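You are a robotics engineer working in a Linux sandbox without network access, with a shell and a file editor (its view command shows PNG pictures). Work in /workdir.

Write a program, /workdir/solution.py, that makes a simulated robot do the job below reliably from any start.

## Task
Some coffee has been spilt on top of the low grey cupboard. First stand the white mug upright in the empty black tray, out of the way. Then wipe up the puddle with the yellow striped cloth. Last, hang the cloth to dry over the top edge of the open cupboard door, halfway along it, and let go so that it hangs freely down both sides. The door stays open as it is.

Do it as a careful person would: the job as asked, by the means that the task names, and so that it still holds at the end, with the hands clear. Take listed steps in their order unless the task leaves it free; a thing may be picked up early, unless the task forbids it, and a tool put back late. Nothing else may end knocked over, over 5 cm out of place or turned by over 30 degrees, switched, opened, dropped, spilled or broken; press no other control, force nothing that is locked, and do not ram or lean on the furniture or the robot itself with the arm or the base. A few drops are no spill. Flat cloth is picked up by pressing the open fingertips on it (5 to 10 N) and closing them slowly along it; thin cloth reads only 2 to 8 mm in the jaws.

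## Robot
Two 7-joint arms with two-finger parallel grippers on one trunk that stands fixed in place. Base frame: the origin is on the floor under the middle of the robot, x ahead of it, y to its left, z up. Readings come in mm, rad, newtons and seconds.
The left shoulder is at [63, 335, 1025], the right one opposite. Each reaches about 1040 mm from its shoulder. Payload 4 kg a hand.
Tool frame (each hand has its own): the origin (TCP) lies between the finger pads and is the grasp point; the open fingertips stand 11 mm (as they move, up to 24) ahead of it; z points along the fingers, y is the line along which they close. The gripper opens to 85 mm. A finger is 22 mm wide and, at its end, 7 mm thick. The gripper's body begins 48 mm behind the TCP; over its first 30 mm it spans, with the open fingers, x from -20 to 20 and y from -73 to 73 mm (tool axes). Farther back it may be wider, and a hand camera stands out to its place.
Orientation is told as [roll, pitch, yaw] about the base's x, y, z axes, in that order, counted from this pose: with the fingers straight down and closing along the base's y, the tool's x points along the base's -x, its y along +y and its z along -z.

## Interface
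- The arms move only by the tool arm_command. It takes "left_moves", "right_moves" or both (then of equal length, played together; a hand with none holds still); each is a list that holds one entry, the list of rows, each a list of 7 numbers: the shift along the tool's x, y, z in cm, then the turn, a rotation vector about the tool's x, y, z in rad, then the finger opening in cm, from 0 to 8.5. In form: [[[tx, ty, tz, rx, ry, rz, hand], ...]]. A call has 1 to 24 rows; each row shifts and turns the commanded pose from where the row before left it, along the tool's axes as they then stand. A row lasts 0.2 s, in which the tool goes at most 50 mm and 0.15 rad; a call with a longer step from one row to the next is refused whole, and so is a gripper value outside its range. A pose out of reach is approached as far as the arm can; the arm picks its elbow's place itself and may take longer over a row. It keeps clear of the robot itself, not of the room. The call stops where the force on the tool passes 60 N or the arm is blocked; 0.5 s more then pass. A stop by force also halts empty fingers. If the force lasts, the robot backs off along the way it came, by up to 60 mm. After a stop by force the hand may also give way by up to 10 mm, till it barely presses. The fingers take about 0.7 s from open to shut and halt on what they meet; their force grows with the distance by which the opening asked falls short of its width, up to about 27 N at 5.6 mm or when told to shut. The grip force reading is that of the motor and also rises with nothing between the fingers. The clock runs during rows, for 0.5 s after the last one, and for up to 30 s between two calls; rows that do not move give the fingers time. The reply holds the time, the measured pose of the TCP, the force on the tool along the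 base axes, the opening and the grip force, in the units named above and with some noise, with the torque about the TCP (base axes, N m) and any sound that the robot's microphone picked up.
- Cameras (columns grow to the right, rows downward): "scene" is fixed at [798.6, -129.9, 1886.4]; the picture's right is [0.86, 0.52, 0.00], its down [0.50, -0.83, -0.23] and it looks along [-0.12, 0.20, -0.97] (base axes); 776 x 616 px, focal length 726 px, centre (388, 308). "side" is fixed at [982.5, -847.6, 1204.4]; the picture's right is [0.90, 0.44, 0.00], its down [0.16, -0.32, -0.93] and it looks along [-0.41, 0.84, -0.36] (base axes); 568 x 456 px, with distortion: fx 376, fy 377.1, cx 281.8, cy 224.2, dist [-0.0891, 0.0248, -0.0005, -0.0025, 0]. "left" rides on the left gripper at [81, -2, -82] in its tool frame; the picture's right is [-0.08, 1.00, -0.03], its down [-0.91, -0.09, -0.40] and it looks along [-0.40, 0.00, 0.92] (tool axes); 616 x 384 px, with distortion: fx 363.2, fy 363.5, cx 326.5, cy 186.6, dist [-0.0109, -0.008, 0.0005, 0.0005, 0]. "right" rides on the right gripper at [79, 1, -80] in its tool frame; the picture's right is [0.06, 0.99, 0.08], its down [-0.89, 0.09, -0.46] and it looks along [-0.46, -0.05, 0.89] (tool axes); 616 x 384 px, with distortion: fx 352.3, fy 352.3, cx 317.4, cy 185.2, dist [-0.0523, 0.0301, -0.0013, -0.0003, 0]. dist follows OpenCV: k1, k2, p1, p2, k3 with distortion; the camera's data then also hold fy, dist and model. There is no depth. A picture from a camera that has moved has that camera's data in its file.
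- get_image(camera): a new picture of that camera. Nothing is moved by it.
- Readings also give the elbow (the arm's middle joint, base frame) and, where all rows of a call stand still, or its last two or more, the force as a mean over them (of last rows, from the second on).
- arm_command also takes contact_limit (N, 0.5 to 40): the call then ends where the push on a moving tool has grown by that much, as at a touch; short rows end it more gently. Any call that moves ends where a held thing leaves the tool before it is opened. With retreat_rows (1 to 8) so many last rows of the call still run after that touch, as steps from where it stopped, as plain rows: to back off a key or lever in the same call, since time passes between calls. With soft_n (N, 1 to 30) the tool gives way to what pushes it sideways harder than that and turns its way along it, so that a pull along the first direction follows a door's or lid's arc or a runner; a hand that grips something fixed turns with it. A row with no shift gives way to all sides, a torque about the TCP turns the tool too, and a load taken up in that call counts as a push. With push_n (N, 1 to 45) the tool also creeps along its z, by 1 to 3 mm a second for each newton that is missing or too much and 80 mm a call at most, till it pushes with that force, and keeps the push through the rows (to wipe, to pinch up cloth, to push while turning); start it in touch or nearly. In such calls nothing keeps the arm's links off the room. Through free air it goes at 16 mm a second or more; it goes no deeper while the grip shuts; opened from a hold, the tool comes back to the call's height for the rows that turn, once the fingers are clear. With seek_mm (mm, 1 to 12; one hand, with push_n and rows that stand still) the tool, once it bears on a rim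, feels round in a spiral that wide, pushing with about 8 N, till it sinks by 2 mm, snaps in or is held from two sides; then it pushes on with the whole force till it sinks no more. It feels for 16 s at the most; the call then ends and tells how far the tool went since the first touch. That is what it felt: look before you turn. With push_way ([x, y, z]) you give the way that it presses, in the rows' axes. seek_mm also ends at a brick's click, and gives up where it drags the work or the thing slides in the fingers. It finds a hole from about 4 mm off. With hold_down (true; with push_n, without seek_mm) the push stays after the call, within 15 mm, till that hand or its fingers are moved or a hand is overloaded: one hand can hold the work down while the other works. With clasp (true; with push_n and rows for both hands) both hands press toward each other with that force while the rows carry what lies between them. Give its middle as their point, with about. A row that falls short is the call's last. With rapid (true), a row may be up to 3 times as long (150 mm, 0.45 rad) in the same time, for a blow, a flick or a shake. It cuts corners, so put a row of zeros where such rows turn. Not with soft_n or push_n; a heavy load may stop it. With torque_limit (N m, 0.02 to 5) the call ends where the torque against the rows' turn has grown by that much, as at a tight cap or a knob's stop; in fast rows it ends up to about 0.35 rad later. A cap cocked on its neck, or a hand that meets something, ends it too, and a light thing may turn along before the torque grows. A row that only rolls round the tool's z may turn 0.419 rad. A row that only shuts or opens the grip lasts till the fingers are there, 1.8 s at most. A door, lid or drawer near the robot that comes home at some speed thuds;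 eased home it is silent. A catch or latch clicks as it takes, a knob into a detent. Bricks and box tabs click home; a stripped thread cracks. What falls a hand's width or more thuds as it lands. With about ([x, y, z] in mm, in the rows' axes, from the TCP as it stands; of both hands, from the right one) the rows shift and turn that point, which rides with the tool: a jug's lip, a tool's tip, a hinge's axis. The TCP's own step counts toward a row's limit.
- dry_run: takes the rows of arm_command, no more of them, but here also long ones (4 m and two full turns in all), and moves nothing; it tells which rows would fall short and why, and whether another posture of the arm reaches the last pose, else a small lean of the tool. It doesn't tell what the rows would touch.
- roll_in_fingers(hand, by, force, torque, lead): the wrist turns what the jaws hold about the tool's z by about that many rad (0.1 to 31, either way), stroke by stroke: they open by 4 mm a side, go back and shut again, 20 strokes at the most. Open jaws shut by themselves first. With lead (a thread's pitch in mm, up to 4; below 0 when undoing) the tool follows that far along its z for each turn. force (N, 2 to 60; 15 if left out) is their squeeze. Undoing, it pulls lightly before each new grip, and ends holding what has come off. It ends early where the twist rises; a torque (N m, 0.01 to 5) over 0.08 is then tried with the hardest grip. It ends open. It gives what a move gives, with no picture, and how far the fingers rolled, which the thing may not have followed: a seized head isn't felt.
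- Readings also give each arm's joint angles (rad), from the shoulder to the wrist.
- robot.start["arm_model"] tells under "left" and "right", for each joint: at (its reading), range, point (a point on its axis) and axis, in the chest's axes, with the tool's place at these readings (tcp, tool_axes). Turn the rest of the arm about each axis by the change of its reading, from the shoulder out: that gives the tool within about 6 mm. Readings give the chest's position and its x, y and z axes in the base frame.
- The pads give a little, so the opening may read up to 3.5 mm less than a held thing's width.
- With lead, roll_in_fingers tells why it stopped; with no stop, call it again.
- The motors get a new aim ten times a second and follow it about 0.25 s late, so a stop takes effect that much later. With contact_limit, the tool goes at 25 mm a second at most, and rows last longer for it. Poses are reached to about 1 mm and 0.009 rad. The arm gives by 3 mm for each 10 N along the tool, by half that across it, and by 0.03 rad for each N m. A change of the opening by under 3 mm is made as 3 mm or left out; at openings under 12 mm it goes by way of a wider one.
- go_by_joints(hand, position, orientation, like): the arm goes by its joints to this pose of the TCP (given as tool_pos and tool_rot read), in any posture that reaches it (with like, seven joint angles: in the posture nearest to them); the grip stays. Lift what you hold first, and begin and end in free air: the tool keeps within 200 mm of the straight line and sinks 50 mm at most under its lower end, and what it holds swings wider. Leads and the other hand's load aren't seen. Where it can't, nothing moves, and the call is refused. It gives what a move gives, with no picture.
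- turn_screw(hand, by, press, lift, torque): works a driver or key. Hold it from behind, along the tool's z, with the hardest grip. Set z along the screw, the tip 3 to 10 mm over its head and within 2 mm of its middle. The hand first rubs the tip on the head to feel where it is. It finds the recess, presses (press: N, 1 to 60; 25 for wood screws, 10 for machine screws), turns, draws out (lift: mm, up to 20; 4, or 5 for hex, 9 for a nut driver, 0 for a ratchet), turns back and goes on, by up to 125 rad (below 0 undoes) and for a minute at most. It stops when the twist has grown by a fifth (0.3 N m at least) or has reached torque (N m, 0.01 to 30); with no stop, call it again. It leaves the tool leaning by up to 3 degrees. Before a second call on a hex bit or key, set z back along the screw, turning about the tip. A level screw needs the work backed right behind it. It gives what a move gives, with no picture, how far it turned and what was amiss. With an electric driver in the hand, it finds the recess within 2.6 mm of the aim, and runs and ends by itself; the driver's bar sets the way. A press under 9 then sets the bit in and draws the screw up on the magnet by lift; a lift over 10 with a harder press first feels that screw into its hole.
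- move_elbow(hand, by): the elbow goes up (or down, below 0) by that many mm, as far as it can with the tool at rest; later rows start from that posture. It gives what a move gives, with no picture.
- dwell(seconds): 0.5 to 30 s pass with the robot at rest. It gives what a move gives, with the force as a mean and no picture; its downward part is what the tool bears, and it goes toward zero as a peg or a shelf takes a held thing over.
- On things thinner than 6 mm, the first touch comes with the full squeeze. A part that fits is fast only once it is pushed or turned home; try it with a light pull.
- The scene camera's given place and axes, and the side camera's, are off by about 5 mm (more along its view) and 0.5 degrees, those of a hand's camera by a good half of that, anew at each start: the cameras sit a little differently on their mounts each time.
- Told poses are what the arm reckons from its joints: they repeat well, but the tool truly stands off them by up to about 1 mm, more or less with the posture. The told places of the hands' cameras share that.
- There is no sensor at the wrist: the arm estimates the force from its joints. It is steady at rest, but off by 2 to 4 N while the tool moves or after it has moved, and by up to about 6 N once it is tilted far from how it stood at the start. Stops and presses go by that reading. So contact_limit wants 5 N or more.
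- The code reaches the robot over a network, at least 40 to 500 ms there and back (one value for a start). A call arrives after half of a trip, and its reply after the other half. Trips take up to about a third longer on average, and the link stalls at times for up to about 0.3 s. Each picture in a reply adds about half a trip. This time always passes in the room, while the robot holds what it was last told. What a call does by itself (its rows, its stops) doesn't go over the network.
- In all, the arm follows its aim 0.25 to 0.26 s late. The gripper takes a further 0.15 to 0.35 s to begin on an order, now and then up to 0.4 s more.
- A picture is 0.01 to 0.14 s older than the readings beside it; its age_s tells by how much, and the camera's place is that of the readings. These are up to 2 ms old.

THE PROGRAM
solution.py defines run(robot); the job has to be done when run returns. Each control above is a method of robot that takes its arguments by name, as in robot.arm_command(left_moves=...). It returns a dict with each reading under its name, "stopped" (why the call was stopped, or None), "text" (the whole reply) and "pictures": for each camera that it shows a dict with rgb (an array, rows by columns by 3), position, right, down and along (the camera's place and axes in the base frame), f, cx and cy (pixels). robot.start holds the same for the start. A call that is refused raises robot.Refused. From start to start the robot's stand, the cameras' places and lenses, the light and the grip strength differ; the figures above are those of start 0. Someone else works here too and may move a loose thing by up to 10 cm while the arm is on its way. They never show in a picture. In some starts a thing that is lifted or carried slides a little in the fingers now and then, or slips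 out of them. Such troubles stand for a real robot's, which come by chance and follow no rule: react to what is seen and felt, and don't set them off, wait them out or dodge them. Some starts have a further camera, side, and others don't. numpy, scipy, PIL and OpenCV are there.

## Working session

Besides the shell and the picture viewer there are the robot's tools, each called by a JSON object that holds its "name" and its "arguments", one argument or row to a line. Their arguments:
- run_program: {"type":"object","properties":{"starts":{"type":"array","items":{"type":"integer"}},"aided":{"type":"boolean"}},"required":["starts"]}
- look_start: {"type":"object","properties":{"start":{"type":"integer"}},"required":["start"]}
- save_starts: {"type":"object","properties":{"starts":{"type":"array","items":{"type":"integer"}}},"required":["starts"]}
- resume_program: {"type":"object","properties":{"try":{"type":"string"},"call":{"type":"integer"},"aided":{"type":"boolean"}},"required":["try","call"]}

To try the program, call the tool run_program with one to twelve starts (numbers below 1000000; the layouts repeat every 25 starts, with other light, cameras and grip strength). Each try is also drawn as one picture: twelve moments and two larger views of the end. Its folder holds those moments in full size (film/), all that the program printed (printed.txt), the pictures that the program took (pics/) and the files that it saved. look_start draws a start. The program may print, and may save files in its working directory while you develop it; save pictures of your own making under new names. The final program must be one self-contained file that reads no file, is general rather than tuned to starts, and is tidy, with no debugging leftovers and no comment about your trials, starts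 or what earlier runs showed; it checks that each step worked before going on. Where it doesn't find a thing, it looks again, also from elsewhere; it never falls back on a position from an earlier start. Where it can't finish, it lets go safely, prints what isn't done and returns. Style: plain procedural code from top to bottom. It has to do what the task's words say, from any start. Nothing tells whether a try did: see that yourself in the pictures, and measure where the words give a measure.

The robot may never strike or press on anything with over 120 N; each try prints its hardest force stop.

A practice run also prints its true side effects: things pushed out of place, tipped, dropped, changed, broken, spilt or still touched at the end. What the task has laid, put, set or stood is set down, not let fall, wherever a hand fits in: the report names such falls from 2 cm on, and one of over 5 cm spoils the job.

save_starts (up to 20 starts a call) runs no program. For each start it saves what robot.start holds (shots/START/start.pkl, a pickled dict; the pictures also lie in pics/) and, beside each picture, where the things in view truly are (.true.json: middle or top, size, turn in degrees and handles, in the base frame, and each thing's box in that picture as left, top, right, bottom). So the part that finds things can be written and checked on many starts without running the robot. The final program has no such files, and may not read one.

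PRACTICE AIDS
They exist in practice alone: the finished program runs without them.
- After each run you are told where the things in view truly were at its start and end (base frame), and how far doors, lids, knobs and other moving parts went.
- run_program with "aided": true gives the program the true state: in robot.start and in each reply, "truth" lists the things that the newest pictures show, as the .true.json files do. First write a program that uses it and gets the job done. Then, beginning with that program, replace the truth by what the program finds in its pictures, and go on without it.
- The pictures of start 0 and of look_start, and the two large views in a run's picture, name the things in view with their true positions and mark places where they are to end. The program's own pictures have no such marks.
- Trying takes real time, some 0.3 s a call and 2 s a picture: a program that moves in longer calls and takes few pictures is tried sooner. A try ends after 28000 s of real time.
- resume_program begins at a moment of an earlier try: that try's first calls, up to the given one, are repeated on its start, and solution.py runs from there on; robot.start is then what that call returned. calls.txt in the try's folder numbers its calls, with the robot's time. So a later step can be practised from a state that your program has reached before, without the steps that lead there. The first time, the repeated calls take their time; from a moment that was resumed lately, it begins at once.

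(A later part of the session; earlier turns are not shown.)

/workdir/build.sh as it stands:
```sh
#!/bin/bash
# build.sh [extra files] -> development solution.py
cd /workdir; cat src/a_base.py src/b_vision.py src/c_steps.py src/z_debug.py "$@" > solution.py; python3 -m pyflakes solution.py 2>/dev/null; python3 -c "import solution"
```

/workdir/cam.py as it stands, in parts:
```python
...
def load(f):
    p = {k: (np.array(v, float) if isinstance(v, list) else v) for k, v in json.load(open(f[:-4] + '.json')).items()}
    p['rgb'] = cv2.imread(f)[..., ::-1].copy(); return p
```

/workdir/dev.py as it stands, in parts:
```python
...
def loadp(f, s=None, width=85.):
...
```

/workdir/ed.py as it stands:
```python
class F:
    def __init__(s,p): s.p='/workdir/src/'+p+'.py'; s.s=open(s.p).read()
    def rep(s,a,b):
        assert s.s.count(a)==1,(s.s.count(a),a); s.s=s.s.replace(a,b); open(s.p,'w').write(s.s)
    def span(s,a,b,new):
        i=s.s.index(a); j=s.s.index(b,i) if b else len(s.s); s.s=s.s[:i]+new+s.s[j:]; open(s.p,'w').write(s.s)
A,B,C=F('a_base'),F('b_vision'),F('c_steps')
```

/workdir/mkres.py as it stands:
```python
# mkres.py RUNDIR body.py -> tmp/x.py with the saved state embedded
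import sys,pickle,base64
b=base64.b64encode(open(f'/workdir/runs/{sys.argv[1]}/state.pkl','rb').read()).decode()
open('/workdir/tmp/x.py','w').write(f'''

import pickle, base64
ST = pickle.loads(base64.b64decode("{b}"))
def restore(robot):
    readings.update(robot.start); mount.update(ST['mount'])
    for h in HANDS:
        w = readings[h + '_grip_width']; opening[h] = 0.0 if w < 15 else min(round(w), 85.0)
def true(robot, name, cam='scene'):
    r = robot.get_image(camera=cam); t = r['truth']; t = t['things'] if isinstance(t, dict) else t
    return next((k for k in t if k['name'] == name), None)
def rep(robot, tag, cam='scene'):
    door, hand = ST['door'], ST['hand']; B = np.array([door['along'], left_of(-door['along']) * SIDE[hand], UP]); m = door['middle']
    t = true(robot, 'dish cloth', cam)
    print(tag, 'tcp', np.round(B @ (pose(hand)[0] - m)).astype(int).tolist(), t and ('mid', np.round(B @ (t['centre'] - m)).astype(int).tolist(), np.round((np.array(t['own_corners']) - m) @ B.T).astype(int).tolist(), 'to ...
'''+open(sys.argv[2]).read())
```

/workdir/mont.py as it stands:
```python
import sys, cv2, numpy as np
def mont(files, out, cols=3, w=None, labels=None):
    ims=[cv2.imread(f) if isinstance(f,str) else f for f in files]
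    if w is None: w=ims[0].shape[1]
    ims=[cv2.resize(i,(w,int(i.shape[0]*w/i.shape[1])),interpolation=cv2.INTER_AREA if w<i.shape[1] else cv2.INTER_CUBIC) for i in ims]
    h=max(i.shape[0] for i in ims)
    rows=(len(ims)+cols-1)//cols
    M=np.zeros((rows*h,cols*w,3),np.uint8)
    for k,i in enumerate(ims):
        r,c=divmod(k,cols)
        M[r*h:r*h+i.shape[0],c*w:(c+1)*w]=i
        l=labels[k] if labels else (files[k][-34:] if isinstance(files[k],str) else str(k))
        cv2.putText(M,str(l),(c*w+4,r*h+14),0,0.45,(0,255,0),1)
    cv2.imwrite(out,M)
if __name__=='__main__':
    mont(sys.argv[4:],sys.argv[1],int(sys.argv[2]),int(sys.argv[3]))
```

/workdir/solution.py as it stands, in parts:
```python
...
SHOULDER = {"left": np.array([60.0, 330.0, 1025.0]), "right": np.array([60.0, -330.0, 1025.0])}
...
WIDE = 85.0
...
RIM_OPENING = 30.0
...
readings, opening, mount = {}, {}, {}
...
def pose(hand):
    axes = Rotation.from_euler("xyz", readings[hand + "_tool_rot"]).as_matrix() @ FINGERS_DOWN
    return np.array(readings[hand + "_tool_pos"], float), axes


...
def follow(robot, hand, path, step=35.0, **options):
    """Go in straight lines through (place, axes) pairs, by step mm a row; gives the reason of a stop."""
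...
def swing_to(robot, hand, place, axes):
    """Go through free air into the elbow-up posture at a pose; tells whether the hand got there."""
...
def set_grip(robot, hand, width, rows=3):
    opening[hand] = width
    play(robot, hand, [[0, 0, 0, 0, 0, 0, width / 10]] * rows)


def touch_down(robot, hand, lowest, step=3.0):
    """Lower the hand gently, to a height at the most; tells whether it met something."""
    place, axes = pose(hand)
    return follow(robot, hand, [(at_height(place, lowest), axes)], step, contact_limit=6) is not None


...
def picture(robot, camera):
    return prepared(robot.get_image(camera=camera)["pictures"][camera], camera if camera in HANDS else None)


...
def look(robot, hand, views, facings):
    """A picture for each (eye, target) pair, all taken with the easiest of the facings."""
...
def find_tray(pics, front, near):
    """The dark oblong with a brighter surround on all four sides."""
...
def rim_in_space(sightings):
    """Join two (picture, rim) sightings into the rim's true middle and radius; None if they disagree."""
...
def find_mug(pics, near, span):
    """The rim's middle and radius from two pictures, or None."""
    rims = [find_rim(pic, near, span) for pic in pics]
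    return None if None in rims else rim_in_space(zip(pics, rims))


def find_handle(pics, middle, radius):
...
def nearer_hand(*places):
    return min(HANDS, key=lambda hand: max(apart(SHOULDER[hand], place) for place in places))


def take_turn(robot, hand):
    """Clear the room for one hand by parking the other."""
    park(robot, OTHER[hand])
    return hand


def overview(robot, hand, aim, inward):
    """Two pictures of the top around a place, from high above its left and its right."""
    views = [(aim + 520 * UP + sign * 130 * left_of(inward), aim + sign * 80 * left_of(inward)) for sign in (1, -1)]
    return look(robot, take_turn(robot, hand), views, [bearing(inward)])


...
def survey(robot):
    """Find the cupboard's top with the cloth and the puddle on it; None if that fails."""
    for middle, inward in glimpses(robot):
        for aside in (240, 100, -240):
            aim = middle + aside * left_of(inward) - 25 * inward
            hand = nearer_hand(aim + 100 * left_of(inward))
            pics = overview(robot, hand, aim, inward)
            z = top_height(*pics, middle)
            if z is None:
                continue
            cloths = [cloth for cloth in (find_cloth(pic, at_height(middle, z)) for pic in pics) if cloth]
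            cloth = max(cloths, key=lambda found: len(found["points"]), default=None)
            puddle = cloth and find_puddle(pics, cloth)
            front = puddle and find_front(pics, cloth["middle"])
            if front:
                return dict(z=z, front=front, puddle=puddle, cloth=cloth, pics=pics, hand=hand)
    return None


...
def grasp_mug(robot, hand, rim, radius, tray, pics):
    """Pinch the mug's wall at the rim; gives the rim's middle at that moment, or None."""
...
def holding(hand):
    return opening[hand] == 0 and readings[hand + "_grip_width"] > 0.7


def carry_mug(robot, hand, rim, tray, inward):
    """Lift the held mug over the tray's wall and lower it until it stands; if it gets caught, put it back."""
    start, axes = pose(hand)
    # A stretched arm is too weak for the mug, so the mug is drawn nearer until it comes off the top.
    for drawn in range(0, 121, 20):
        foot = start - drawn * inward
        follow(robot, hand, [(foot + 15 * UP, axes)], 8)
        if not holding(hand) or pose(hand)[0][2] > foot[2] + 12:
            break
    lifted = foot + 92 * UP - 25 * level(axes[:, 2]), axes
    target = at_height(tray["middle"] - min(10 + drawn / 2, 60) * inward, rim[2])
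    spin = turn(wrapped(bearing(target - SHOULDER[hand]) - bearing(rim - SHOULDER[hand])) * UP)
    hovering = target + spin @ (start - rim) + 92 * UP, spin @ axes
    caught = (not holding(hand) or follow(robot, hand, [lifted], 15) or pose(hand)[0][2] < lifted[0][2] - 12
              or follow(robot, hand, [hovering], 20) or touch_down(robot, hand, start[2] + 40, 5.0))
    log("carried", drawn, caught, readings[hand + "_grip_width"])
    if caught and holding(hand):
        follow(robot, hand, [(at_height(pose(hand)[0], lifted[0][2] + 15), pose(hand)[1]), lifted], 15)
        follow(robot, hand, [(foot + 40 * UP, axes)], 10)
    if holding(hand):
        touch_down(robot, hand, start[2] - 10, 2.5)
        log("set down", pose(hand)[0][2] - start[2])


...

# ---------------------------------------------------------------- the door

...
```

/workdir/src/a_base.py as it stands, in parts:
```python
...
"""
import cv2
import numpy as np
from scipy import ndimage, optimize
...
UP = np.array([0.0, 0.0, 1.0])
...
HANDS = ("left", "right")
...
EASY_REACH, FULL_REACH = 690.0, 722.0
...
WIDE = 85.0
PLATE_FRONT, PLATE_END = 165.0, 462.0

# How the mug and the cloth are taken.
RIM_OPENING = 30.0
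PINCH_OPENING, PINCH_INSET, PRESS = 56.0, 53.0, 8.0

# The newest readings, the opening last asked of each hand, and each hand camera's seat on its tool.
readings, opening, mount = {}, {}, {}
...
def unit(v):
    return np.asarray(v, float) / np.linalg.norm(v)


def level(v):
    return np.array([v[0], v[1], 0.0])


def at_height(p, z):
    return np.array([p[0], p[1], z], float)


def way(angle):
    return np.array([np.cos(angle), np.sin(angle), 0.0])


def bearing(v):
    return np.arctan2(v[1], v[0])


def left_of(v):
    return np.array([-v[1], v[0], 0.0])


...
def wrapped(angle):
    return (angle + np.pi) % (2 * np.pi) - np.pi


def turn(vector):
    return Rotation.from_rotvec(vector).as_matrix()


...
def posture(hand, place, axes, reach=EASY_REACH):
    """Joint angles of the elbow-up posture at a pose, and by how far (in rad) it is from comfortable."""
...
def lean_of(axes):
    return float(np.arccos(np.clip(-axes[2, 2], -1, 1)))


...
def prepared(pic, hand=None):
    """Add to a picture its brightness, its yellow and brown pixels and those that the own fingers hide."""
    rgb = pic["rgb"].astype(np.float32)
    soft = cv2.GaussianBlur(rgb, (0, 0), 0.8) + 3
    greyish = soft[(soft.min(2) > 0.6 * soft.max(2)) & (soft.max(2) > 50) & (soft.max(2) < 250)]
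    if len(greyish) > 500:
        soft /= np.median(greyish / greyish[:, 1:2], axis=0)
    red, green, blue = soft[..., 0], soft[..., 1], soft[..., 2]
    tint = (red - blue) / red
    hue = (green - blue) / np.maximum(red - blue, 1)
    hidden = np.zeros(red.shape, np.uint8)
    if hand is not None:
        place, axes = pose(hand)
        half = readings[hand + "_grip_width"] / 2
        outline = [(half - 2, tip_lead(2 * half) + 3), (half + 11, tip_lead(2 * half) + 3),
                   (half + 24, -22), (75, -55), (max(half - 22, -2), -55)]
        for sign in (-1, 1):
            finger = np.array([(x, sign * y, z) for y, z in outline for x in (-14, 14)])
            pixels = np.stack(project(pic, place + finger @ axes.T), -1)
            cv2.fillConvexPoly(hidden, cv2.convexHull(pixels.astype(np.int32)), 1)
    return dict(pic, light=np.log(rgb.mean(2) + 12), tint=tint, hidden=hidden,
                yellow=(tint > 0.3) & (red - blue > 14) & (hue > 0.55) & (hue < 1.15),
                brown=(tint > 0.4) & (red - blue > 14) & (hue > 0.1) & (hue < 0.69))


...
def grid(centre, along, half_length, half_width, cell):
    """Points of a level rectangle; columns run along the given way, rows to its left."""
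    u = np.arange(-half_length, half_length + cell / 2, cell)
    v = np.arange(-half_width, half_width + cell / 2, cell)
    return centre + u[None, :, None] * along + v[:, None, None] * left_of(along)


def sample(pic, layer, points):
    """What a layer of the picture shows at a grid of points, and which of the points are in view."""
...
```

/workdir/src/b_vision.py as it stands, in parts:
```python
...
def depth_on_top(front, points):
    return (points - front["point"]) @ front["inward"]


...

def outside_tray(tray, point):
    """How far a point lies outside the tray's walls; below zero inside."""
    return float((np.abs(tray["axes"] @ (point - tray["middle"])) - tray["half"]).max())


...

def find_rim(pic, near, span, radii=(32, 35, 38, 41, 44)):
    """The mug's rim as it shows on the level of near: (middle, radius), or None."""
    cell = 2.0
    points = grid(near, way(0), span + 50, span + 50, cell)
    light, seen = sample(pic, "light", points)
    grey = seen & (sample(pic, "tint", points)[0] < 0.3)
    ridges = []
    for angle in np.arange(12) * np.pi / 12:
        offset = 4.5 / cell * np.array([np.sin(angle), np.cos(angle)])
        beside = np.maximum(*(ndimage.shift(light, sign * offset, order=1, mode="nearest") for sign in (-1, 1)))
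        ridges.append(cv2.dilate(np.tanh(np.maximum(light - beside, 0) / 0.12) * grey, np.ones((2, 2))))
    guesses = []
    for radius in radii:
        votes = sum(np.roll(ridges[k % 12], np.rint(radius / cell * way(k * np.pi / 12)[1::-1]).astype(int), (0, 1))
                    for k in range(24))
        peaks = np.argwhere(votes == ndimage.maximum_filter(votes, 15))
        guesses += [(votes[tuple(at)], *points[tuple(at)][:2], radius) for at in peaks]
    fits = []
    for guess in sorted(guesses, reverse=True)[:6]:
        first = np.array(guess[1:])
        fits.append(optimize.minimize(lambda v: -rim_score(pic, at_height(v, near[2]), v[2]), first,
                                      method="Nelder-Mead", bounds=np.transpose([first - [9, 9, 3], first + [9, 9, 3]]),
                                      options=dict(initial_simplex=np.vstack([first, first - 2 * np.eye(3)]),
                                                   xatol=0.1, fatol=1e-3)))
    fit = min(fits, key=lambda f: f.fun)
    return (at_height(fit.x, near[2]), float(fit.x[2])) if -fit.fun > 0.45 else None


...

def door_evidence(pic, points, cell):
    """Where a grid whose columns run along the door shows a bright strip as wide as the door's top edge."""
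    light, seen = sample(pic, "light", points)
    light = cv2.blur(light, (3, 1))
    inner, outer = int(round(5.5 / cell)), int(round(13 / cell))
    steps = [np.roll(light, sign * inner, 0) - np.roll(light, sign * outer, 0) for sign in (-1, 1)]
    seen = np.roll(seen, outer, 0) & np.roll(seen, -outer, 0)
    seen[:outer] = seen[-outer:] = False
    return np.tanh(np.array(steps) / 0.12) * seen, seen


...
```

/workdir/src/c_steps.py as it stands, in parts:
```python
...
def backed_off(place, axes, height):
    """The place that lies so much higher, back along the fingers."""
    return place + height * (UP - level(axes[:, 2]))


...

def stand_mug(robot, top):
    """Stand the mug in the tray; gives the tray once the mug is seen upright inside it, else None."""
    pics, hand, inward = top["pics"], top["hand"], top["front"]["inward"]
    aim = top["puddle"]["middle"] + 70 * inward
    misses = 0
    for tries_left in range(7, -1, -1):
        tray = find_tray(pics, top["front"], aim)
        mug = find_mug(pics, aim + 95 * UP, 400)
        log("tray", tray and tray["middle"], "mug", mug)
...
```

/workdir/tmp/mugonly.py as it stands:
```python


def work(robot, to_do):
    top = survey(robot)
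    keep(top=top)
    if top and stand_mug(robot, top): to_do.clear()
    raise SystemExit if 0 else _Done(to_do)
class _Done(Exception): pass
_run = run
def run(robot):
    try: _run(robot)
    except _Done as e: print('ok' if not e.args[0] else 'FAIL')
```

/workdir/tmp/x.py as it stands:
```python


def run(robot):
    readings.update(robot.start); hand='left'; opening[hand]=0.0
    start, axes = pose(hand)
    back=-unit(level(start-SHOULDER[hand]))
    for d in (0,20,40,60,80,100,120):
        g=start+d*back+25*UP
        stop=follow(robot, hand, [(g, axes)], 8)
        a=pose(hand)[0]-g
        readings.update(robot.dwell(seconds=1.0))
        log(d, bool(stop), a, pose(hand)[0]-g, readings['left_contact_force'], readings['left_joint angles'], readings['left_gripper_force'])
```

View /workdir/tmp/m.png

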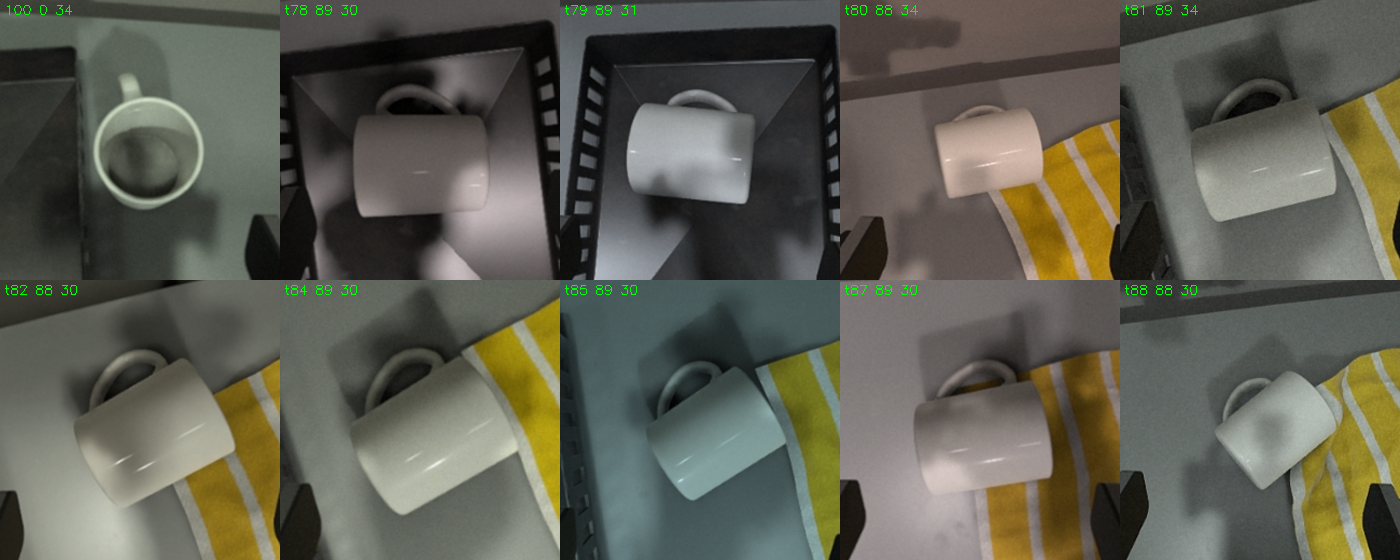

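```bash
cd /workdir && python3 - <<'E'
from ed import *
B.rep('''def door_evidence(pic, points, cell):''','''def outline_score(pic, poses, z, radius, length, gap):
    """How well a mug that lies at each (x, y, bearing) shows: an edge all round, and plain white inside."""
    x, y, angle = poses.T[..., None]
    middle = np.stack([x, y, 0 * x + z + radius], -1)
    axis, across = (np.stack([np.cos(a), np.sin(a), 0 * a], -1) for a in (angle, angle + np.pi / 2))
    ahead, aside, above = (np.sum((pic["position"] - middle) * v, -1) for v in (axis, across, UP))

    def spokes(angles):
        angles = (np.arctan2(aside, above) + angles)[..., None]
        return np.cos(angles) * UP + np.sin(angles) * across

    def edge(points, normals):
        (inner, seen_a), (outer, seen_b) = (sample(pic, "white", points + s * gap * normals) for s in (-1, 1))
        return np.tanh(np.abs(inner - outer) / 0.12) * (seen_a & seen_b)

    spread = np.linspace(-1, 1, 5 if gap > 3 else 15)
    lengthwise = 0.42 * length * spread[:, None] * axis
    parts, rough = [], []
    for sign in (-1, 1):
        grazed = spokes(sign * np.arccos(radius / np.hypot(aside, above)))
        arc = spokes(1.1 * spread + np.pi * (sign * ahead > length / 2))
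        parts.append(edge(middle + radius * grazed + lengthwise, grazed).mean(1))
        parts.append(edge(middle + radius * arc + sign * length / 2 * axis, axis).mean(1))
        inside = middle + radius * spokes(0.7 * sign * spread) + 0.7 * lengthwise
        white, seen = sample(pic, "white", inside)
        rough.append((edge(inside, axis) + edge(inside, across) / 2 + ~seen
                      + np.clip(np.median(pic["white"]) - white, 0, 1)).mean(1))
    return (np.mean(parts, axis=0) + np.min(parts, axis=0)) / 2 - np.mean(rough, axis=0) / 2


def find_lying_mug(pics, near, span, radius, length):
    """The middle and the axis (either way round) of a mug that lies on the level of near, or None."""
    def ranked(poses, gap):
        scores = np.concatenate([np.mean([outline_score(pic, part, near[2], radius, length, gap) for pic in pics], 0)
                                 for part in np.array_split(poses, len(poses) // 20000 + 1)])
        return poses[np.argsort(-scores)], scores.max()

    def lattice(shifts, turns):
        return np.stack(np.meshgrid(shifts, shifts, turns), -1).reshape(-1, 3)

    poses, _ = ranked(lattice(np.arange(-span, span, 6.0), np.arange(18) * np.pi / 18) + level(near), 5.0)
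    for count, step, gap in ((150, 3.0, 3.0), (40, 1.5, 2.0), (10, 1.0, 2.0), (5, 0.5, 2.0)):
        nearby = lattice([-step, 0, step], np.array([-step, 0, step]) / 45)
        poses, score = ranked((poses[:count, None] + nearby).reshape(-1, 3), gap)
    log("lying", poses[0], score)
    return (at_height(poses[0], near[2] + radius), way(poses[0][2])) if score > 0.35 else None


def door_evidence(pic, points, cell):''')
A.rep('''light=np.log(rgb.mean(2) + 12), tint''','''light=np.log(rgb.mean(2) + 12), white=np.log(soft.min(2) + 9), tint''')
E
cat > ly.py <<'E'
from dev import *
import pickle, os
def log(*a): global LAST; LAST=a
def lying_truth(m, z0):
    R=m['size'][1]/2; c=np.array(m['centre']); h=np.array(m['handles'][0]); x=way(np.radians(m['yaw']))
    a=left_of(x); a=a*np.sign((h-c)@a); r=unit(h-c-a*((h-c)@a))
    return c-(m['size'][0]/2-R)*r, a
if __name__=='__main__':
  for d in sorted(glob.glob('runs/033_start*')):
    s=int(d.split('start')[1])%25; m=json.load(open(d+'/mug.json')); st=pickle.load(open(d+'/state.pkl','rb'))
    fs=sorted(glob.glob(d+'/pics/*.png')); pics=[loadp(f) for f in fs[-4:-2]]; c,a=lying_truth(m,0); t=time.time()
    r=find_lying_mug(pics, st['aim']+2*UP, 330, st['radius']+1, st['height']); t=time.time()-t
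    p=LAST[1]; e=at_height(p,c[2])-c
    print(d[-3:], m['tilt'], round(LAST[2],2), 'along %.1f across %.1f ang %.1f'%(e@a,e@left_of(a),np.degrees(wrapped(2*(p[2]-bearing(a)))/2)), 'dR %.1f dL %.1f dz %.1f'%(st['radius']-m['size'][1]/2, st['height']-m['size'][2], st['top']['z']+2+st['radius']+1-c[2]), round(t,1))
E
python3 ly.py
```

```text
Traceback (most recent call last):
  File "/workdir/ly.py", line 12, in <module>
    r=find_lying_mug(pics, st['aim']+2*UP, 330, st['radius']+1, st['height']); t=time.time()-t
  File "<string>", line 245, in find_lying_mug
NameError: name 'log' is not defined
```

```bash
cd /workdir && cat >> dev.py <<'E'
LAST=[]
def log(*a): LAST[:]=a
E
sed -i '/^def log/d' ly.py; python3 ly.py
```

```text
100 0 0.35 along -2.5 across -14.7 ang -50.9 dR -1.0 dL -6.9 dz 6.1 3.1
t78 89 0.89 along 0.8 across 3.4 ang 0.1 dR -1.8 dL -4.7 dz -0.6 2.7
t79 89 0.78 along -0.3 across -3.0 ang -3.7 dR -1.5 dL -9.3 dz 10.8 2.8
t80 88 0.55 along 2.3 across -8.8 ang -2.4 dR -1.1 dL -11.1 dz 13.8 2.8
t81 89 0.65 along -0.2 across -2.2 ang 0.2 dR -1.2 dL -3.5 dz 7.2 2.8
t82 88 0.69 along 0.9 across 3.2 ang 0.6 dR -0.9 dL -2.3 dz 2.5 2.8
t84 89 0.73 along 2.4 across 2.2 ang 1.5 dR -1.4 dL -4.3 dz 3.0 2.7
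t85 89 0.75 along 0.9 across -1.1 ang 0.4 dR -1.1 dL -4.6 dz 8.0 2.7
t87 89 0.65 along -1.4 across 0.0 ang 2.7 dR -1.1 dL -3.8 dz 10.3 2.7
t88 88 0.75 along -0.1 across -3.0 ang -0.4 dR -0.7 dL -5.1 dz 5.7 2.8
```

```bash
cd /workdir && python3 - <<'E'
from dev import *
import pickle
ims=[];ls=[]
for s in (78,80,82,87):
    d=f'runs/033_start{s}'; st=pickle.load(open(d+'/state.pkl','rb')); f=st['top']['front']; n=f['inward']
    p=loadp(sorted(glob.glob(d+'/pics/*.png'))[-3]); c=st['aim']+(300-depth_on_top(f,st['aim']))*n; c[2]-=5
    g=grid(c,-left_of(n),250,330,1.5); im=sample(p,'rgb',g)[0][::-1,:,::-1].clip(0,255).astype(np.uint8).copy()
    for dep in (0,400,450,500,550): r=int((630-dep)/1.5); cv2.line(im,(0,r),(40,r),(0,0,255)); cv2.putText(im,str(dep),(42,r+4),0,.4,(0,0,255))
    ims.append(im); ls.append(f"{s} tray {depth_on_top(f,st['tray']['middle']):.0f} {st['tray']['half']}")
mont(ims,'tmp/m.png',4,None,ls)
E
```

```text
(no output)
```

View /workdir/tmp/m.png

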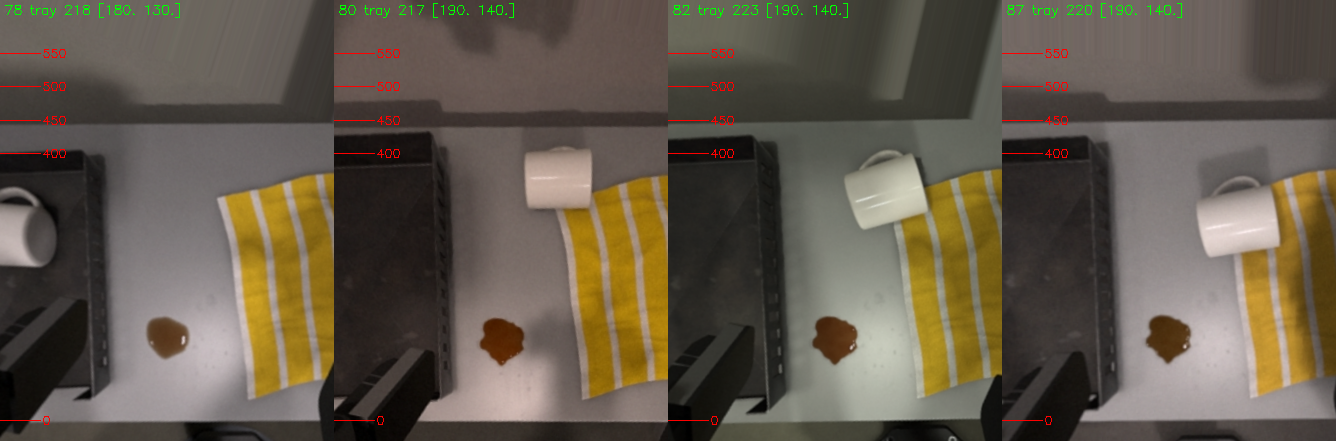

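```bash
cd /workdir && python3 - <<'E'
from ed import *
B.span('def outside_tray(tray, point):','def find_rim(','''def outside_tray(tray, points):
    """How far points lie outside the tray's outline; below zero inside."""
    return (np.abs((points - tray["middle"]) @ tray["axes"].T) - tray["half"]).max(-1)


def rim_score(pic, middle, radius, axis=UP):
    """How much of a circle round an upright or a level axis shows as a thin bright ring."""
    angles, first = np.arange(72)[:, None] * np.pi / 36, left_of(way(bearing(axis)))
    spokes = np.cos(angles) * first + np.sin(angles) * np.cross(axis, first)
    light, seen = sample(pic, "light", middle + (radius + np.array([-4.5, -1, 1, 4.5]))[:, None, None] * spokes)
    ring, seen = (light[1] + light[2]) / 2, seen.all(0)
    steps = np.tanh((ring - light[0]) / 0.15) + np.tanh((ring - light[3]) / 0.15)
    return float(steps @ seen) / 2 / max(seen.sum(), 50)


''')
B.span('def outline_score(','    axis, across = ','''def outline_score(pic, poses, radius, gap):
    """How well a lying mug shows at each (x, y, z, bearing, length): an edge all round and plain white inside."""
    middle, angle, length = poses[:, None, :3], poses[:, 3:4], poses[:, 4:, None]
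''')
B.rep('(sign * ahead > length / 2)','(sign * ahead > length[..., 0] / 2)')
B.span('def find_lying_mug(','def door_evidence','''def find_lying_mug(pics, near, span, radius, length):
    """A mug that lies on its side, its axis about level with near; the axis may be either way round."""
    def ranked(poses, gap):
        scores = np.concatenate([np.mean([outline_score(pic, part, radius, gap) for pic in pics], axis=0)
                                 for part in np.array_split(poses, len(poses) // 20000 + 1)])
        return poses[np.argsort(-scores)], scores.max()

    def lattice(*values):
        return np.stack(np.meshgrid(*values), -1).reshape(-1, 5)

    shifts = np.arange(-span, span, 6.0)
    poses, _ = ranked(lattice(near[0] + shifts, near[1] + shifts, near[2], np.arange(18) * np.pi / 18, length), 5.0)
    for count, step, gap in ((100, 3.0, 4.0), (20, 2.0, 3.0), (10, 1.5, 2.0), (5, 1.0, 2.0), (5, 0.5, 1.5)):
        nearby = lattice(*np.outer([1, 1, 1.5, 0.022, 1.5], [-step, 0, step]))
        poses, score = ranked((poses[:count, None] + nearby).reshape(-1, 5), gap)
    log("lying", poses[0], score)
    return dict(middle=poses[0, :3], axis=way(poses[0, 3]), length=poses[0, 4], radius=radius) if score > 0.42 else None


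def open_end(pics, mug):
    """The way in which a lying mug's mouth points: toward the end that shows the ring of the rim."""
    def ring(axis):
        ends = [mug["middle"] + (mug["length"] / 2 + out) * axis + aside * left_of(axis) + up * UP
                for out in (-2, 0, 2) for aside in (-2, 0, 2) for up in (-2, 0, 2)]
        return max((rim_score(pic, end, mug["radius"] - 1.5, axis) for pic in pics for end in ends
                    if unit(pic["position"] - end) @ axis > 0.25), default=0.35)

    log("rings", ring(mug["axis"]), ring(-mug["axis"]))
    return max(mug["axis"], -mug["axis"], key=ring)


''')
C.rep('''def stand_mug(robot, top):''','''def trouble(hand, place, axes, top, tray):
    """How awkward a low pose of the open hand is for the arm, and how much of the hand it puts into things."""
    strain = max(posture(hand, spot, axes, FULL_REACH - 15)[1] for spot in (place, backed_off(place, axes, 110)))
    if strain > 0.3:
        return np.inf
    points = place + HAND_OUTLINE @ axes.T
    height, depth = points[:, 2] - top["z"], depth_on_top(top["front"], points)
    clash = (height < 0) | (depth > 2 * depth_on_top(top["front"], tray["middle"]))
    clash |= (height < 62) & (np.abs(outside_tray(tray, points) + 17) < 20)
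    return 10 * strain + 0.5 * clash.sum()


def plan_righting(mug, top, tray):
    """(hand, grip, goal) that stands a lying mug in the tray, or else lays it on the cloth, mouth toward the robot."""
    middle, axis, inward = mug["middle"], mug["axis"], top["front"]["inward"]
    standing = at_height(tray["middle"] - 30 * inward, top["z"] + mug["length"] / 2)
    lying = at_height(top["cloth"]["middle"] - 30 * inward, middle[2])
    goals = []
    for angle in np.arange(-np.pi, np.pi, 0.26):
        spin = turn(angle * UP)
        goals.append((0.2 * abs(angle), standing, spin @ turn(-np.pi / 2 * left_of(axis))))
        goals.append((0.2 * abs(angle) + 6 + 3 * (spin @ axis) @ inward, lying, spin))
    best = 12.0, None
    for slant, roll, sign in itertools.product(np.arange(-0.75, 0.76, 0.15), np.arange(-0.75, 0.76, 0.15), (-1, 1)):
        out = np.cos(roll) * UP + np.sin(roll) * left_of(axis)
        y, z = sign * np.cross(axis, out), -np.cos(slant) * out - np.sin(slant) * axis
        axes = np.transpose([np.cross(y, z), y, z])
        offset = (mug["length"] / 2 - 22) * np.clip(slant / 0.45, -1, 1) * axis + (mug["radius"] - 39) * out
        for hand in HANDS:
            picking = trouble(hand, middle + offset, axes, top, tray) + 2 * roll ** 2
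            for cost, spot, spin in goals:
                goal = spot + spin @ offset, spin @ axes
                cost += picking + lean_of(goal[1]) ** 2
                if cost < best[0] and lean_of(goal[1]) < 1.3:
                    cost += trouble(hand, *goal, top, tray)
                    best = min(best, (cost, (hand, (middle + offset, axes), goal)), key=lambda plan: plan[0])
    log("plan", best[0])
    return best[1]


def stand_mug(robot, top):''')
A.rep('''import cv2
''','''import itertools

import cv2
''')
A.rep('''PLATE_FRONT, PLATE_END = 165.0, 462.0
''','''PLATE_FRONT, PLATE_END = 165.0, 462.0
# Points on the open hand in tool axes, along the edges of its fingers, its body and its camera.
HAND_OUTLINE = np.concatenate(
    [np.linspace(a, b, 8) * (x, y, 1) for x in (-1, 1) for y in (-1, 1)
     for a, b in (((11, 50, 11), (20, 73, -48)), ((30, 30, -80), (35, 35, -250)))]
    + [np.linspace((98, -45, z), (98, 45, z), 8) for z in (-76, -110)])
''')
E
cat > pl.py <<'E'
from dev import *
exec(open('src/c_steps.py').read())
import pickle
def desc(mug,top,tray):
    p=plan_righting(mug,top,tray)
    if p is None: return 'none',None
    h,(pl,ax),(gp,ga)=p; S=ga@ax.T; up=(S@mug['axis'])[2]>.9
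    sl=np.arcsin(-ax[:,2]@mug['axis']); ro=np.arcsin(abs(ax[2,1]))
    return f"{'U' if up else 's'}{h[0]}{LAST[1]:.0f}({sl:.1f},{ro:.1f})", None if up else dict(mug,middle=gp+S@(mug['middle']-pl),axis=S@mug['axis'])
for s in (78,82,80,87,88):
    st=pickle.load(open(f'runs/033_start{s}/state.pkl','rb')); top,tray=st['top'],st['tray']; n=top['front']['inward']
    for name,c in (('out',tray['middle']-260*left_of(n)+110*n),('in',tray['middle']+50*n)):
        row=[];t=time.time()
        for a in (0,-45,-90,-135,180,90):
            mug=dict(middle=at_height(c,top['z']+37),axis=way(bearing(n)+np.radians(a)),length=98.,radius=40.); o=''
            for k in range(3):
                d,mug=desc(mug,top,tray); o+=d
                if mug is None: break
            row.append(f'{a}:{o}')
        print(s,name,*row,round(time.time()-t))
E
python3 pl.py; sed -i "s/r=find_lying_mug(pics, st\['aim'\]+2\*UP/r=find_lying_mug(pics, st['aim']+st['radius']*UP/; s/e=at_height(p,c\[2\])-c/e=p[:3]-c/; s/p\[2\]-bearing/p[3]-bearing/; s/st\['height'\]-m/p[4]-m/; s/st\['top'\]\['z'\]+2+st\['radius'\]+1-c\[2\]/e[2]/" ly.py; python3 ly.py
```

```text
78 out 0:sl4(0.0,0.0)Ul2(0.8,0.0) -45:sl3(0.0,0.0)Ul2(0.8,0.0) -90:Ul2(0.6,0.3) -135:Ul1(0.8,0.0) 180:Ul2(0.8,0.3) 90:Ul3(0.5,0.0) 2
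78 in 0:sl4(0.0,0.0)Ul2(0.8,0.0) -45:Ul3(0.5,0.0) -90:Ul1(0.8,0.0) -135:Ul3(0.5,0.1) 180:sl3(0.0,0.0)Ul2(0.8,0.0) 90:Ul1(0.8,0.1) 2
82 out 0:sl4(0.0,0.0)Ul1(0.7,0.0) -45:sl3(-0.1,0.0)Ul1(0.8,0.2) -90:Ul1(0.8,0.1) -135:Ul1(0.8,0.0) 180:Ul2(0.6,0.5) 90:Ul2(0.8,0.0) 2
82 in 0:sl4(0.2,0.0)Ul1(0.8,0.2) -45:Ul3(0.5,0.0) -90:Ul1(0.8,0.0) -135:Ul3(0.8,0.3) 180:Ul2(0.6,0.3) 90:Ul1(0.8,0.2) 2
80 out 0:sr7(-0.6,0.4)Ur1(0.7,0.3) -45:sl8(-0.8,0.3)Ur2(0.6,0.5) -90:Ur5(0.5,0.8) -135:Ur1(0.8,0.1) 180:Ul1(0.8,0.3) 90:Ul7(0.3,0.8) 2
80 in 0:sl8(-0.7,0.3)Ur2(0.6,0.5) -45:sl8(-0.8,0.3)Ur2(0.6,0.5) -90:Ul2(0.5,0.6) -135:Ul2(0.5,0.1) 180:Ul1(0.8,0.2) 90:Ul2(0.6,0.5) 2
87 out 0:sr5(-0.3,0.1)Ur1(0.8,0.2) -45:sr4(0.0,0.5)Ul1(0.8,0.4) -90:Ur1(0.8,0.5) -135:Ur1(0.8,0.1) 180:Ur1(0.8,0.0) 90:sr4(0.0,0.5)Ul1(0.8,0.5) 2
87 in 0:sr6(-0.4,0.3)Ur1(0.8,0.1) -45:sr5(0.0,0.6)Ul1(0.8,0.5) -90:Ur1(0.8,0.3) -135:Ul1(0.5,0.1) 180:Ur1(0.8,0.0) 90:Ul1(0.6,0.5) 2
88 out 0:none -45:sl11(-0.7,0.4)sr8(0.0,0.6)sr6(0.5,0.6) -90:none -135:none 180:Ul5(0.8,0.4) 90:none 2
88 in 0:sl8(-0.8,0.3)sl8(-0.8,0.3)sl8(-0.8,0.3) -45:sl8(-0.8,0.3)sl8(-0.8,0.3)sl9(-0.8,0.3) -90:Ul6(0.5,0.8) -135:Ul2(0.5,0.4) 180:Ul1(0.8,0.3) 90:Ul6(0.5,0.8) 2
100 0 0.38 along -0.6 across -13.7 ang -52.7 dR -1.0 dL -17.4 dz 9.8 4.1
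t78 89 0.9 along 1.2 across 3.1 ang -0.0 dR -1.8 dL -1.7 dz -2.1 3.3
t79 89 0.91 along 5.9 across -5.0 ang 0.6 dR -1.5 dL 1.2 dz -0.4 3.3
t80 88 0.71 along 1.8 across -0.3 ang 4.4 dR -1.1 dL -3.6 dz 4.8 3.1
t81 89 0.72 along -2.6 across 0.3 ang 0.2 dR -1.2 dL -1.3 dz -1.8 3.0
t82 88 0.76 along 4.1 across 6.8 ang 0.0 dR -0.9 dL 5.2 dz -11.0 3.0
t84 89 0.71 along 2.2 across 2.6 ang 0.8 dR -1.4 dL -3.6 dz -2.3 3.1
t85 89 0.77 along 4.2 across 0.2 ang -0.4 dR -1.1 dL 0.7 dz 0.5 3.0
t87 89 0.71 along 0.8 across 2.4 ang 1.4 dR -1.1 dL 5.2 dz -4.0 3.0
t88 88 0.73 along 5.7 across 0.3 ang -0.2 dR -0.7 dL -5.9 dz -6.3 3.2
```

```bash
cd /workdir && python3 - <<'E'
from ed import *
B.rep('''    return dict(middle=poses[0, :3], axis=way(poses[0, 3]), length=poses[0, 4], radius=radius) if score > 0.42 else None
''','''    return dict(middle=poses[0, :3], axis=way(poses[0, 3]), length=poses[0, 4], radius=radius) if score > 0.5 else None


def sideways_error(pic, mug, across):
    """How far a close picture shows a lying mug off its place, in a direction square to the view."""
    shifts = np.arange(-12, 12.1, 0.5)
    poses = np.array([[*(mug["middle"] + shift * across), bearing(mug["axis"]), mug["length"]] for shift in shifts])
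    scores = sum(outline_score(pic, poses, mug["radius"] + more, 1.5) for more in np.arange(-2, 2.1, 0.5))
    return shifts[np.argmax(scores)]
''')
B.rep('''    rims = [find_rim(pic, near, span) for pic in pics]
    return None if None in rims else rim_in_space(zip(pics, rims))
''','''    rims = [find_rim(pic, near, span) for pic in pics]
    rim = None if None in rims else rim_in_space(zip(pics, rims))
    return rim if rim is not None and abs(rim[0][2] - near[2]) < 40 else None
''')
C.span('def carry_mug(','def trouble(','''def lift_off(robot, hand, inward):
    """Lift the held mug a little; as a stretched arm is too weak for that, draw it nearer. Gives by how much."""
    start, axes = pose(hand)
    for drawn in range(0, 121, 20):
        follow(robot, hand, [(start - drawn * inward + 15 * UP, axes)], 8)
        if not holding(hand) or pose(hand)[0][2] > start[2] + 12:
            break
    return drawn


def carry_mug(robot, hand, rim, tray, inward):
    """Lift the held mug over the tray's wall and lower it until it stands; if it gets caught, put it back."""
    start, axes = pose(hand)
    drawn = lift_off(robot, hand, inward)
    foot = start - drawn * inward
    lifted = foot + 92 * UP - 25 * level(axes[:, 2])
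    target = at_height(tray["middle"] - min(10 + drawn / 2, 60) * inward, rim[2])
    spin = turn(wrapped(bearing(target - SHOULDER[hand]) - bearing(rim - SHOULDER[hand])) * UP)
    hovering = target + spin @ (start - rim) + 92 * UP, spin @ axes
    caught = (not holding(hand) or follow(robot, hand, [(lifted, axes)], 15) or pose(hand)[0][2] < lifted[2] - 12
              or follow(robot, hand, [hovering], 20) or touch_down(robot, hand, start[2] + 40, 5.0))
    log("carried", drawn, caught, readings[hand + "_grip_width"])
    if caught and holding(hand):
        follow(robot, hand, [(at_height(pose(hand)[0], lifted[2] + 15), pose(hand)[1]), (lifted, axes)], 15)
        follow(robot, hand, [(foot + 40 * UP, axes)], 10)
    if holding(hand):
        touch_down(robot, hand, start[2] - 10, 2.5)
        log("set down", pose(hand)[0][2] - start[2])


def move_upright_mug(robot, top, tray, pics, rim, radius):
    """Take the standing mug by its rim into the tray, and withdraw the hand."""
    hand = take_turn(robot, nearer_hand(rim, tray["middle"]))
    rim = grasp_mug(robot, hand, rim, radius, tray, pics)
    if rim is not None:
        carry_mug(robot, hand, rim, tray, top["front"]["inward"])
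    set_grip(robot, hand, RIM_OPENING, 5)
    place, axes = pose(hand)
    follow(robot, hand, [(place + 40 * UP, axes), (backed_off(place, axes, 150), axes)], 20)
    set_grip(robot, hand, WIDE)


''')
C.span('    lying = at_height(top["cloth"]','    best = 12.0','''    goals = []
    for angle in np.arange(-np.pi, np.pi, 0.26):
        spin = turn(angle * UP)
        goals.append((0.2 * abs(angle), standing, spin @ turn(-np.pi / 2 * left_of(axis))))
        for spot in (top["cloth"]["middle"] - 30 * inward, standing):
            goals.append((0.2 * abs(angle) + 7 + 4 * (spin @ axis) @ inward, at_height(spot, middle[2]), spin))
''')
C.rep('best = 12.0','best = 15.0')
C.rep('''that stands a lying mug in the tray, or else lays it on the cloth, mouth toward the robot."""''','''that stands a lying mug in the tray, or else turns its mouth toward the robot."""''')
C.span('def stand_mug(','# ---------------------------------------------------------------- the door','''def move_lying_mug(robot, top, tray, mug):
    """Take a fallen mug round its body, set it down the better way round, and withdraw the hand."""
    inward = top["front"]["inward"]
    eyes = [mug["middle"] + 280 * UP + sign * 210 * mug["axis"] for sign in (1, -1)]
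    views = [(eye - max(0.0, (eye - tray["middle"]) @ inward - 90) * inward, mug["middle"]) for eye in eyes]
    pics = look(robot, take_turn(robot, nearer_hand(mug["middle"])), views, [bearing(inward)])
    mug = find_lying_mug(pics, mug["middle"], 30, mug["radius"], mug["length"])
    plan = mug and plan_righting(dict(mug, axis=open_end(pics, mug)), top, tray)
    if plan is None:
        return
    hand, (place, axes), (goal, goal_axes) = plan
    log("righting", hand, place, axes[:, 2], axes[:, 1], "to", goal, goal_axes[:, 2])
    if not swing_to(robot, take_turn(robot, hand), place - 130 * axes[:, 2] + 50 * UP, axes):
        return
    follow(robot, hand, [(place - 70 * axes[:, 2], axes)], 20)
    error = sideways_error(picture(robot, hand), mug, axes[:, 1])
    place = place + error * axes[:, 1]
    follow(robot, hand, [(place - 55 * axes[:, 2], axes), (place, axes)], 5, contact_limit=12)
    log("round the body", error, axes.T @ (pose(hand)[0] - place))
    if np.linalg.norm(pose(hand)[0] - place) < 12:
        set_grip(robot, hand, 0.0, 5)
    if readings[hand + "_grip_width"] > 1.8 * mug["radius"] and holding(hand):
        log("body grip", readings[hand + "_grip_width"])
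        lift_off(robot, hand, inward)
        follow(robot, hand, [(backed_off(pose(hand)[0] + 50 * UP, axes, 85), axes)], 15)
        if not (holding(hand) and swing_to(robot, hand, goal + 130 * UP, goal_axes)):
            goal, goal_axes = place, axes
        if holding(hand) and not follow(robot, hand, [(goal + 110 * UP, goal_axes), (goal + 40 * UP, goal_axes)], 15):
            touch_down(robot, hand, goal[2] - 25)
            log("put down", pose(hand)[0] - goal, readings[hand + "_grip_width"])
    set_grip(robot, hand, WIDE, 5)
    place, axes = pose(hand)
    follow(robot, hand, [(place - 60 * axes[:, 2], axes), (place - 80 * axes[:, 2] + 130 * UP, axes)], 15)


def stand_mug(robot, top):
    """Stand the mug in the tray; gives the tray once the mug is seen upright inside it, else None."""
    pics, inward = top["pics"], top["front"]["inward"]
    aim = top["puddle"]["middle"] + 70 * inward
    radius, misses = 39.0, 0
    for tries_left in range(9, -1, -1):
        tray = find_tray(pics, top["front"], aim)
        upright = find_mug(pics, aim + 95 * UP, 400)
        lying = None if upright else find_lying_mug(pics, aim + radius * UP, 360, radius + 1, 2.5 * radius)
        log("tray", tray and tray["middle"], "mug", upright)
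        if tray and upright and outside_tray(tray, upright[0]) < -upright[1] - 10:
            return tray
        if not tries_left or misses > 3:
            return None
        if tray and upright:
            radius, misses = upright[1], 0
            move_upright_mug(robot, top, tray, pics, *upright)
        elif tray and lying:
            misses = 0
            move_lying_mug(robot, top, tray, lying)
        else:
            misses += 1
        aside = (40 + (-1) ** misses * 45 * misses) * left_of(inward)
        pics = overview(robot, nearer_hand(aim + aside), aim + aside, inward)


''')
C.rep(''', pics=pics, hand=hand)''',''', pics=pics)''')
E
cat > tmp/drop2.py <<'E'

_carry = carry_mug; _n = [0]
def carry_mug(robot, hand, rim, tray, inward):
    _n[0] += 1
    if _n[0] > 1: return _carry(robot, hand, rim, tray, inward)
    p, a = pose(hand); d = unit(level(tray['middle'] - rim)); k = 0
    rng = np.random.default_rng(int(p[0] * 1000)); off = -17 + rng.choice([-1, 1, 1]) * rng.uniform(5, 32)
    while outside_tray(tray, rim + k * d) > off: k += 1
    w = lift_off(robot, hand, inward)
    follow(robot, hand, [(p - w * inward + 92 * UP, a), (p - w * inward + 92 * UP + k * d, a)], 15)
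    log('drop', off); set_grip(robot, hand, RIM_OPENING, 8)
E
cat > tmp/b.py <<'E'
def run(robot):
    restore(robot); top = ST['top']; aim = top['puddle']['middle'] + 70 * top['front']['inward']
    top['pics'] = overview(robot, nearer_hand(aim), aim, top['front']['inward'])
    print(stand_mug(robot, top) is not None)
E
python3 mkres.py 033_start81 tmp/b.py; ./build.sh tmp/x.py; sed -i 's/radius, misses = 39.0, 0/radius, misses = 41.0, 0/' solution.py
```

```text
(no output)
```

{"name": "resume_program", "arguments": {
  "try": "033_start81",
  "call": 34
}}

```text
start 81: the program ran to its end; ended at 147 s after 24 calls; force stops 0; side effects: none; picture: runs/034_start81/film.png
truly, at the start (base frame, mm): mug middle [576.0, 558.0, 790.0], turned 43.0 degrees; tray top [346.0, 647.0, 742.0], turned -43.0 degrees; dish cloth middle [671.0, 320.0, 739.0], its own corners [[451.0, 285.0, 739.0], [697.0, 108.0, 739.0], [879.0, 352.0, 739.0], [634.0, 528.0, 739.0]], 100% lying open; letter tray middle [346.0, 647.0, 771.0], turned -43.0 degrees
truly, at the end (base frame, mm): mug middle [343.0, 644.0, 794.0], turned 5.0 degrees; dish cloth middle [671.0, 320.0, 739.0], its own corners [[451.0, 285.0, 739.0], [697.0, 108.0, 739.0], [879.0, 352.0, 739.0], [634.0, 528.0, 739.0]], 100% lying open
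True
```

```bash
cd /workdir && cat runs/034*/log.txt | cut -c1-170
```

```text
77 lying [569 554 779 2.38 101] 0.70
77 tray [340 668 778] mug None
96 lying [572 552 775 2.38 109] 0.71
96 rings 0.04 0.05
96 plan 2.21
96 righting left [594 529 778] [-0.34 0.63 -0.70] [-0.66 -0.69 -0.30] to [316 649 830] [0.54 -0.50 -0.68]
108 round the body -1.50 [0.04 0.55 -0.47]
110 body grip 85.2
129 put down [-0.34 1.10 6.4] 84.0
147 tray [338 662 778] mug [[320 645 846] 41.1]
```

```bash
cd /workdir && ls runs/034_start81/pics | grep png | tail -8 | tr '\n' ' '; python3 mont.py tmp/m.png 3 460 $(ls runs/034_start81/pics/*.png | tail -5 | head -3)
```

```text
046_left.png 048_left.png 051_left.png 054_left.png 057_left.png 061_left.png 077_left.png 079_left.png 
```

View /workdir/tmp/m.png

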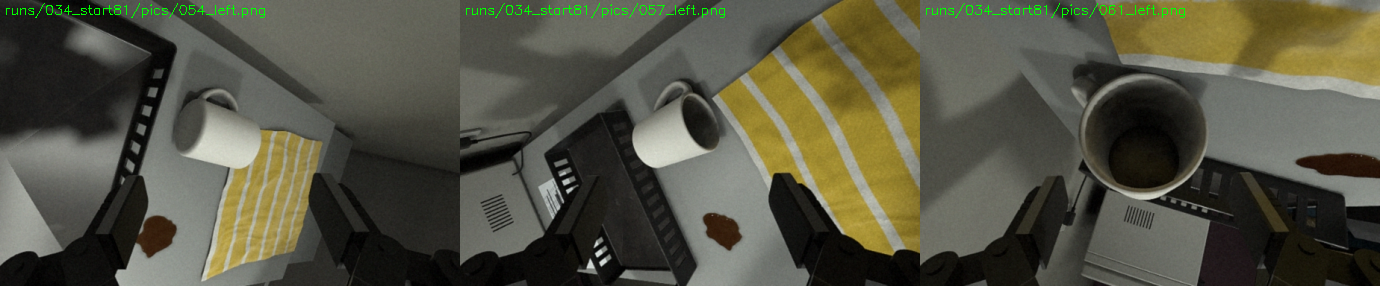

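```bash
cd /workdir && python3 - <<'E'
from ed import *
B.rep('arc = spokes(1.1 * spread + np.pi * (sign * ahead > length[..., 0] / 2))\n        parts','parts')
B.rep('middle + radius * arc + sign','middle + radius * spokes(1.1 * spread) + sign')
B.rep('ahead, aside, above = (np.sum((pic["position"] - middle) * v, -1) for v in (axis, across, UP))','aside, above = (np.sum((pic["position"] - middle) * v, -1) for v in (across, UP))')
B.span('def open_end(','def door_evidence','''def open_end(pics, mug):
    """The way in which a lying mug's mouth points: toward the end that looks like a dark hollow."""
    def darkness(axis):
        end = mug["middle"] + mug["length"] / 2 * axis
        spread = np.linspace(-0.45, 0.45, 7)[:, None] * mug["radius"]
        face = end + spread * left_of(axis) + spread[:, None] * UP
        back = grid(mug["middle"] + mug["radius"] * UP, axis, 30, 10, 5.0)
        return max((np.median(sample(pic, "light", back)[0]) - np.median(sample(pic, "light", face)[0])
                    for pic in pics if unit(pic["position"] - end) @ axis > 0.25), default=1.1)

    log("dark", darkness(mug["axis"]), darkness(-mug["axis"]))
    return max(mug["axis"], -mug["axis"], key=darkness)


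''')
E
cat > tmp/tr.py <<'E'

import json
_mv = move_lying_mug
def move_lying_mug(robot, top, tray, mug):
    t = robot.get_image(camera=nearer_hand(top['puddle']['middle']+40*left_of(top['front']['inward'])+70*top['front']['inward']))['truth']; t = t['things'] if isinstance(t, dict) else t
    m = next((k for k in t if k['name'] == 'mug'), None)
    if m:
        R=m['size'][1]/2; c=np.array(m['centre']); h=np.array(m['handles'][0]); x=way(np.radians(m['yaw']))
        a=left_of(x); a=a*np.sign((h-c)@a); r=unit(h-c-a*((h-c)@a)); TR.update(c=c-(m['size'][0]/2-R)*r, a=a, m=m)
    _mv(robot, top, tray, mug)
TR = {}; _oe = open_end; _k=[0]
def open_end(pics, mug):
    import pickle
    r = _oe(pics, mug); e = mug['middle']-TR['c']; a=TR['a']; _k[0]+=1
    pickle.dump((pics, mug, TR), open(f'ly{_k[0]}.pkl','wb'))
    log('ERR', [e@a, e@left_of(a), e[2]], np.degrees(wrapped(bearing(r)-bearing(a))), mug['length']-TR['m']['size'][2])
    return r
E
./build.sh tmp/drop2.py tmp/tr.py tmp/mugonly.py
cat > b2.sh <<'E'
#!/bin/bash
for d in /workdir/runs/$1_start*; do echo ${d##*_} $(sed -n '/drop\|STOP/,$p' $d/log.txt | grep -v -e ' tray .*mug \[' -e 'hover \[' -e 'rim felt' -e 'mug grip' | cut -d' ' -f2- | sed 's/lying \[.*\]/ly/; s/tray .*mug None/-/; s/righting \([a-z]*\).*/\1/; s/round the body/rb/; s/; the commanded.*//' | cut -c1-130| tr '\n' '|'); done
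E
chmod +x b2.sh
```

```text
(no output)
```

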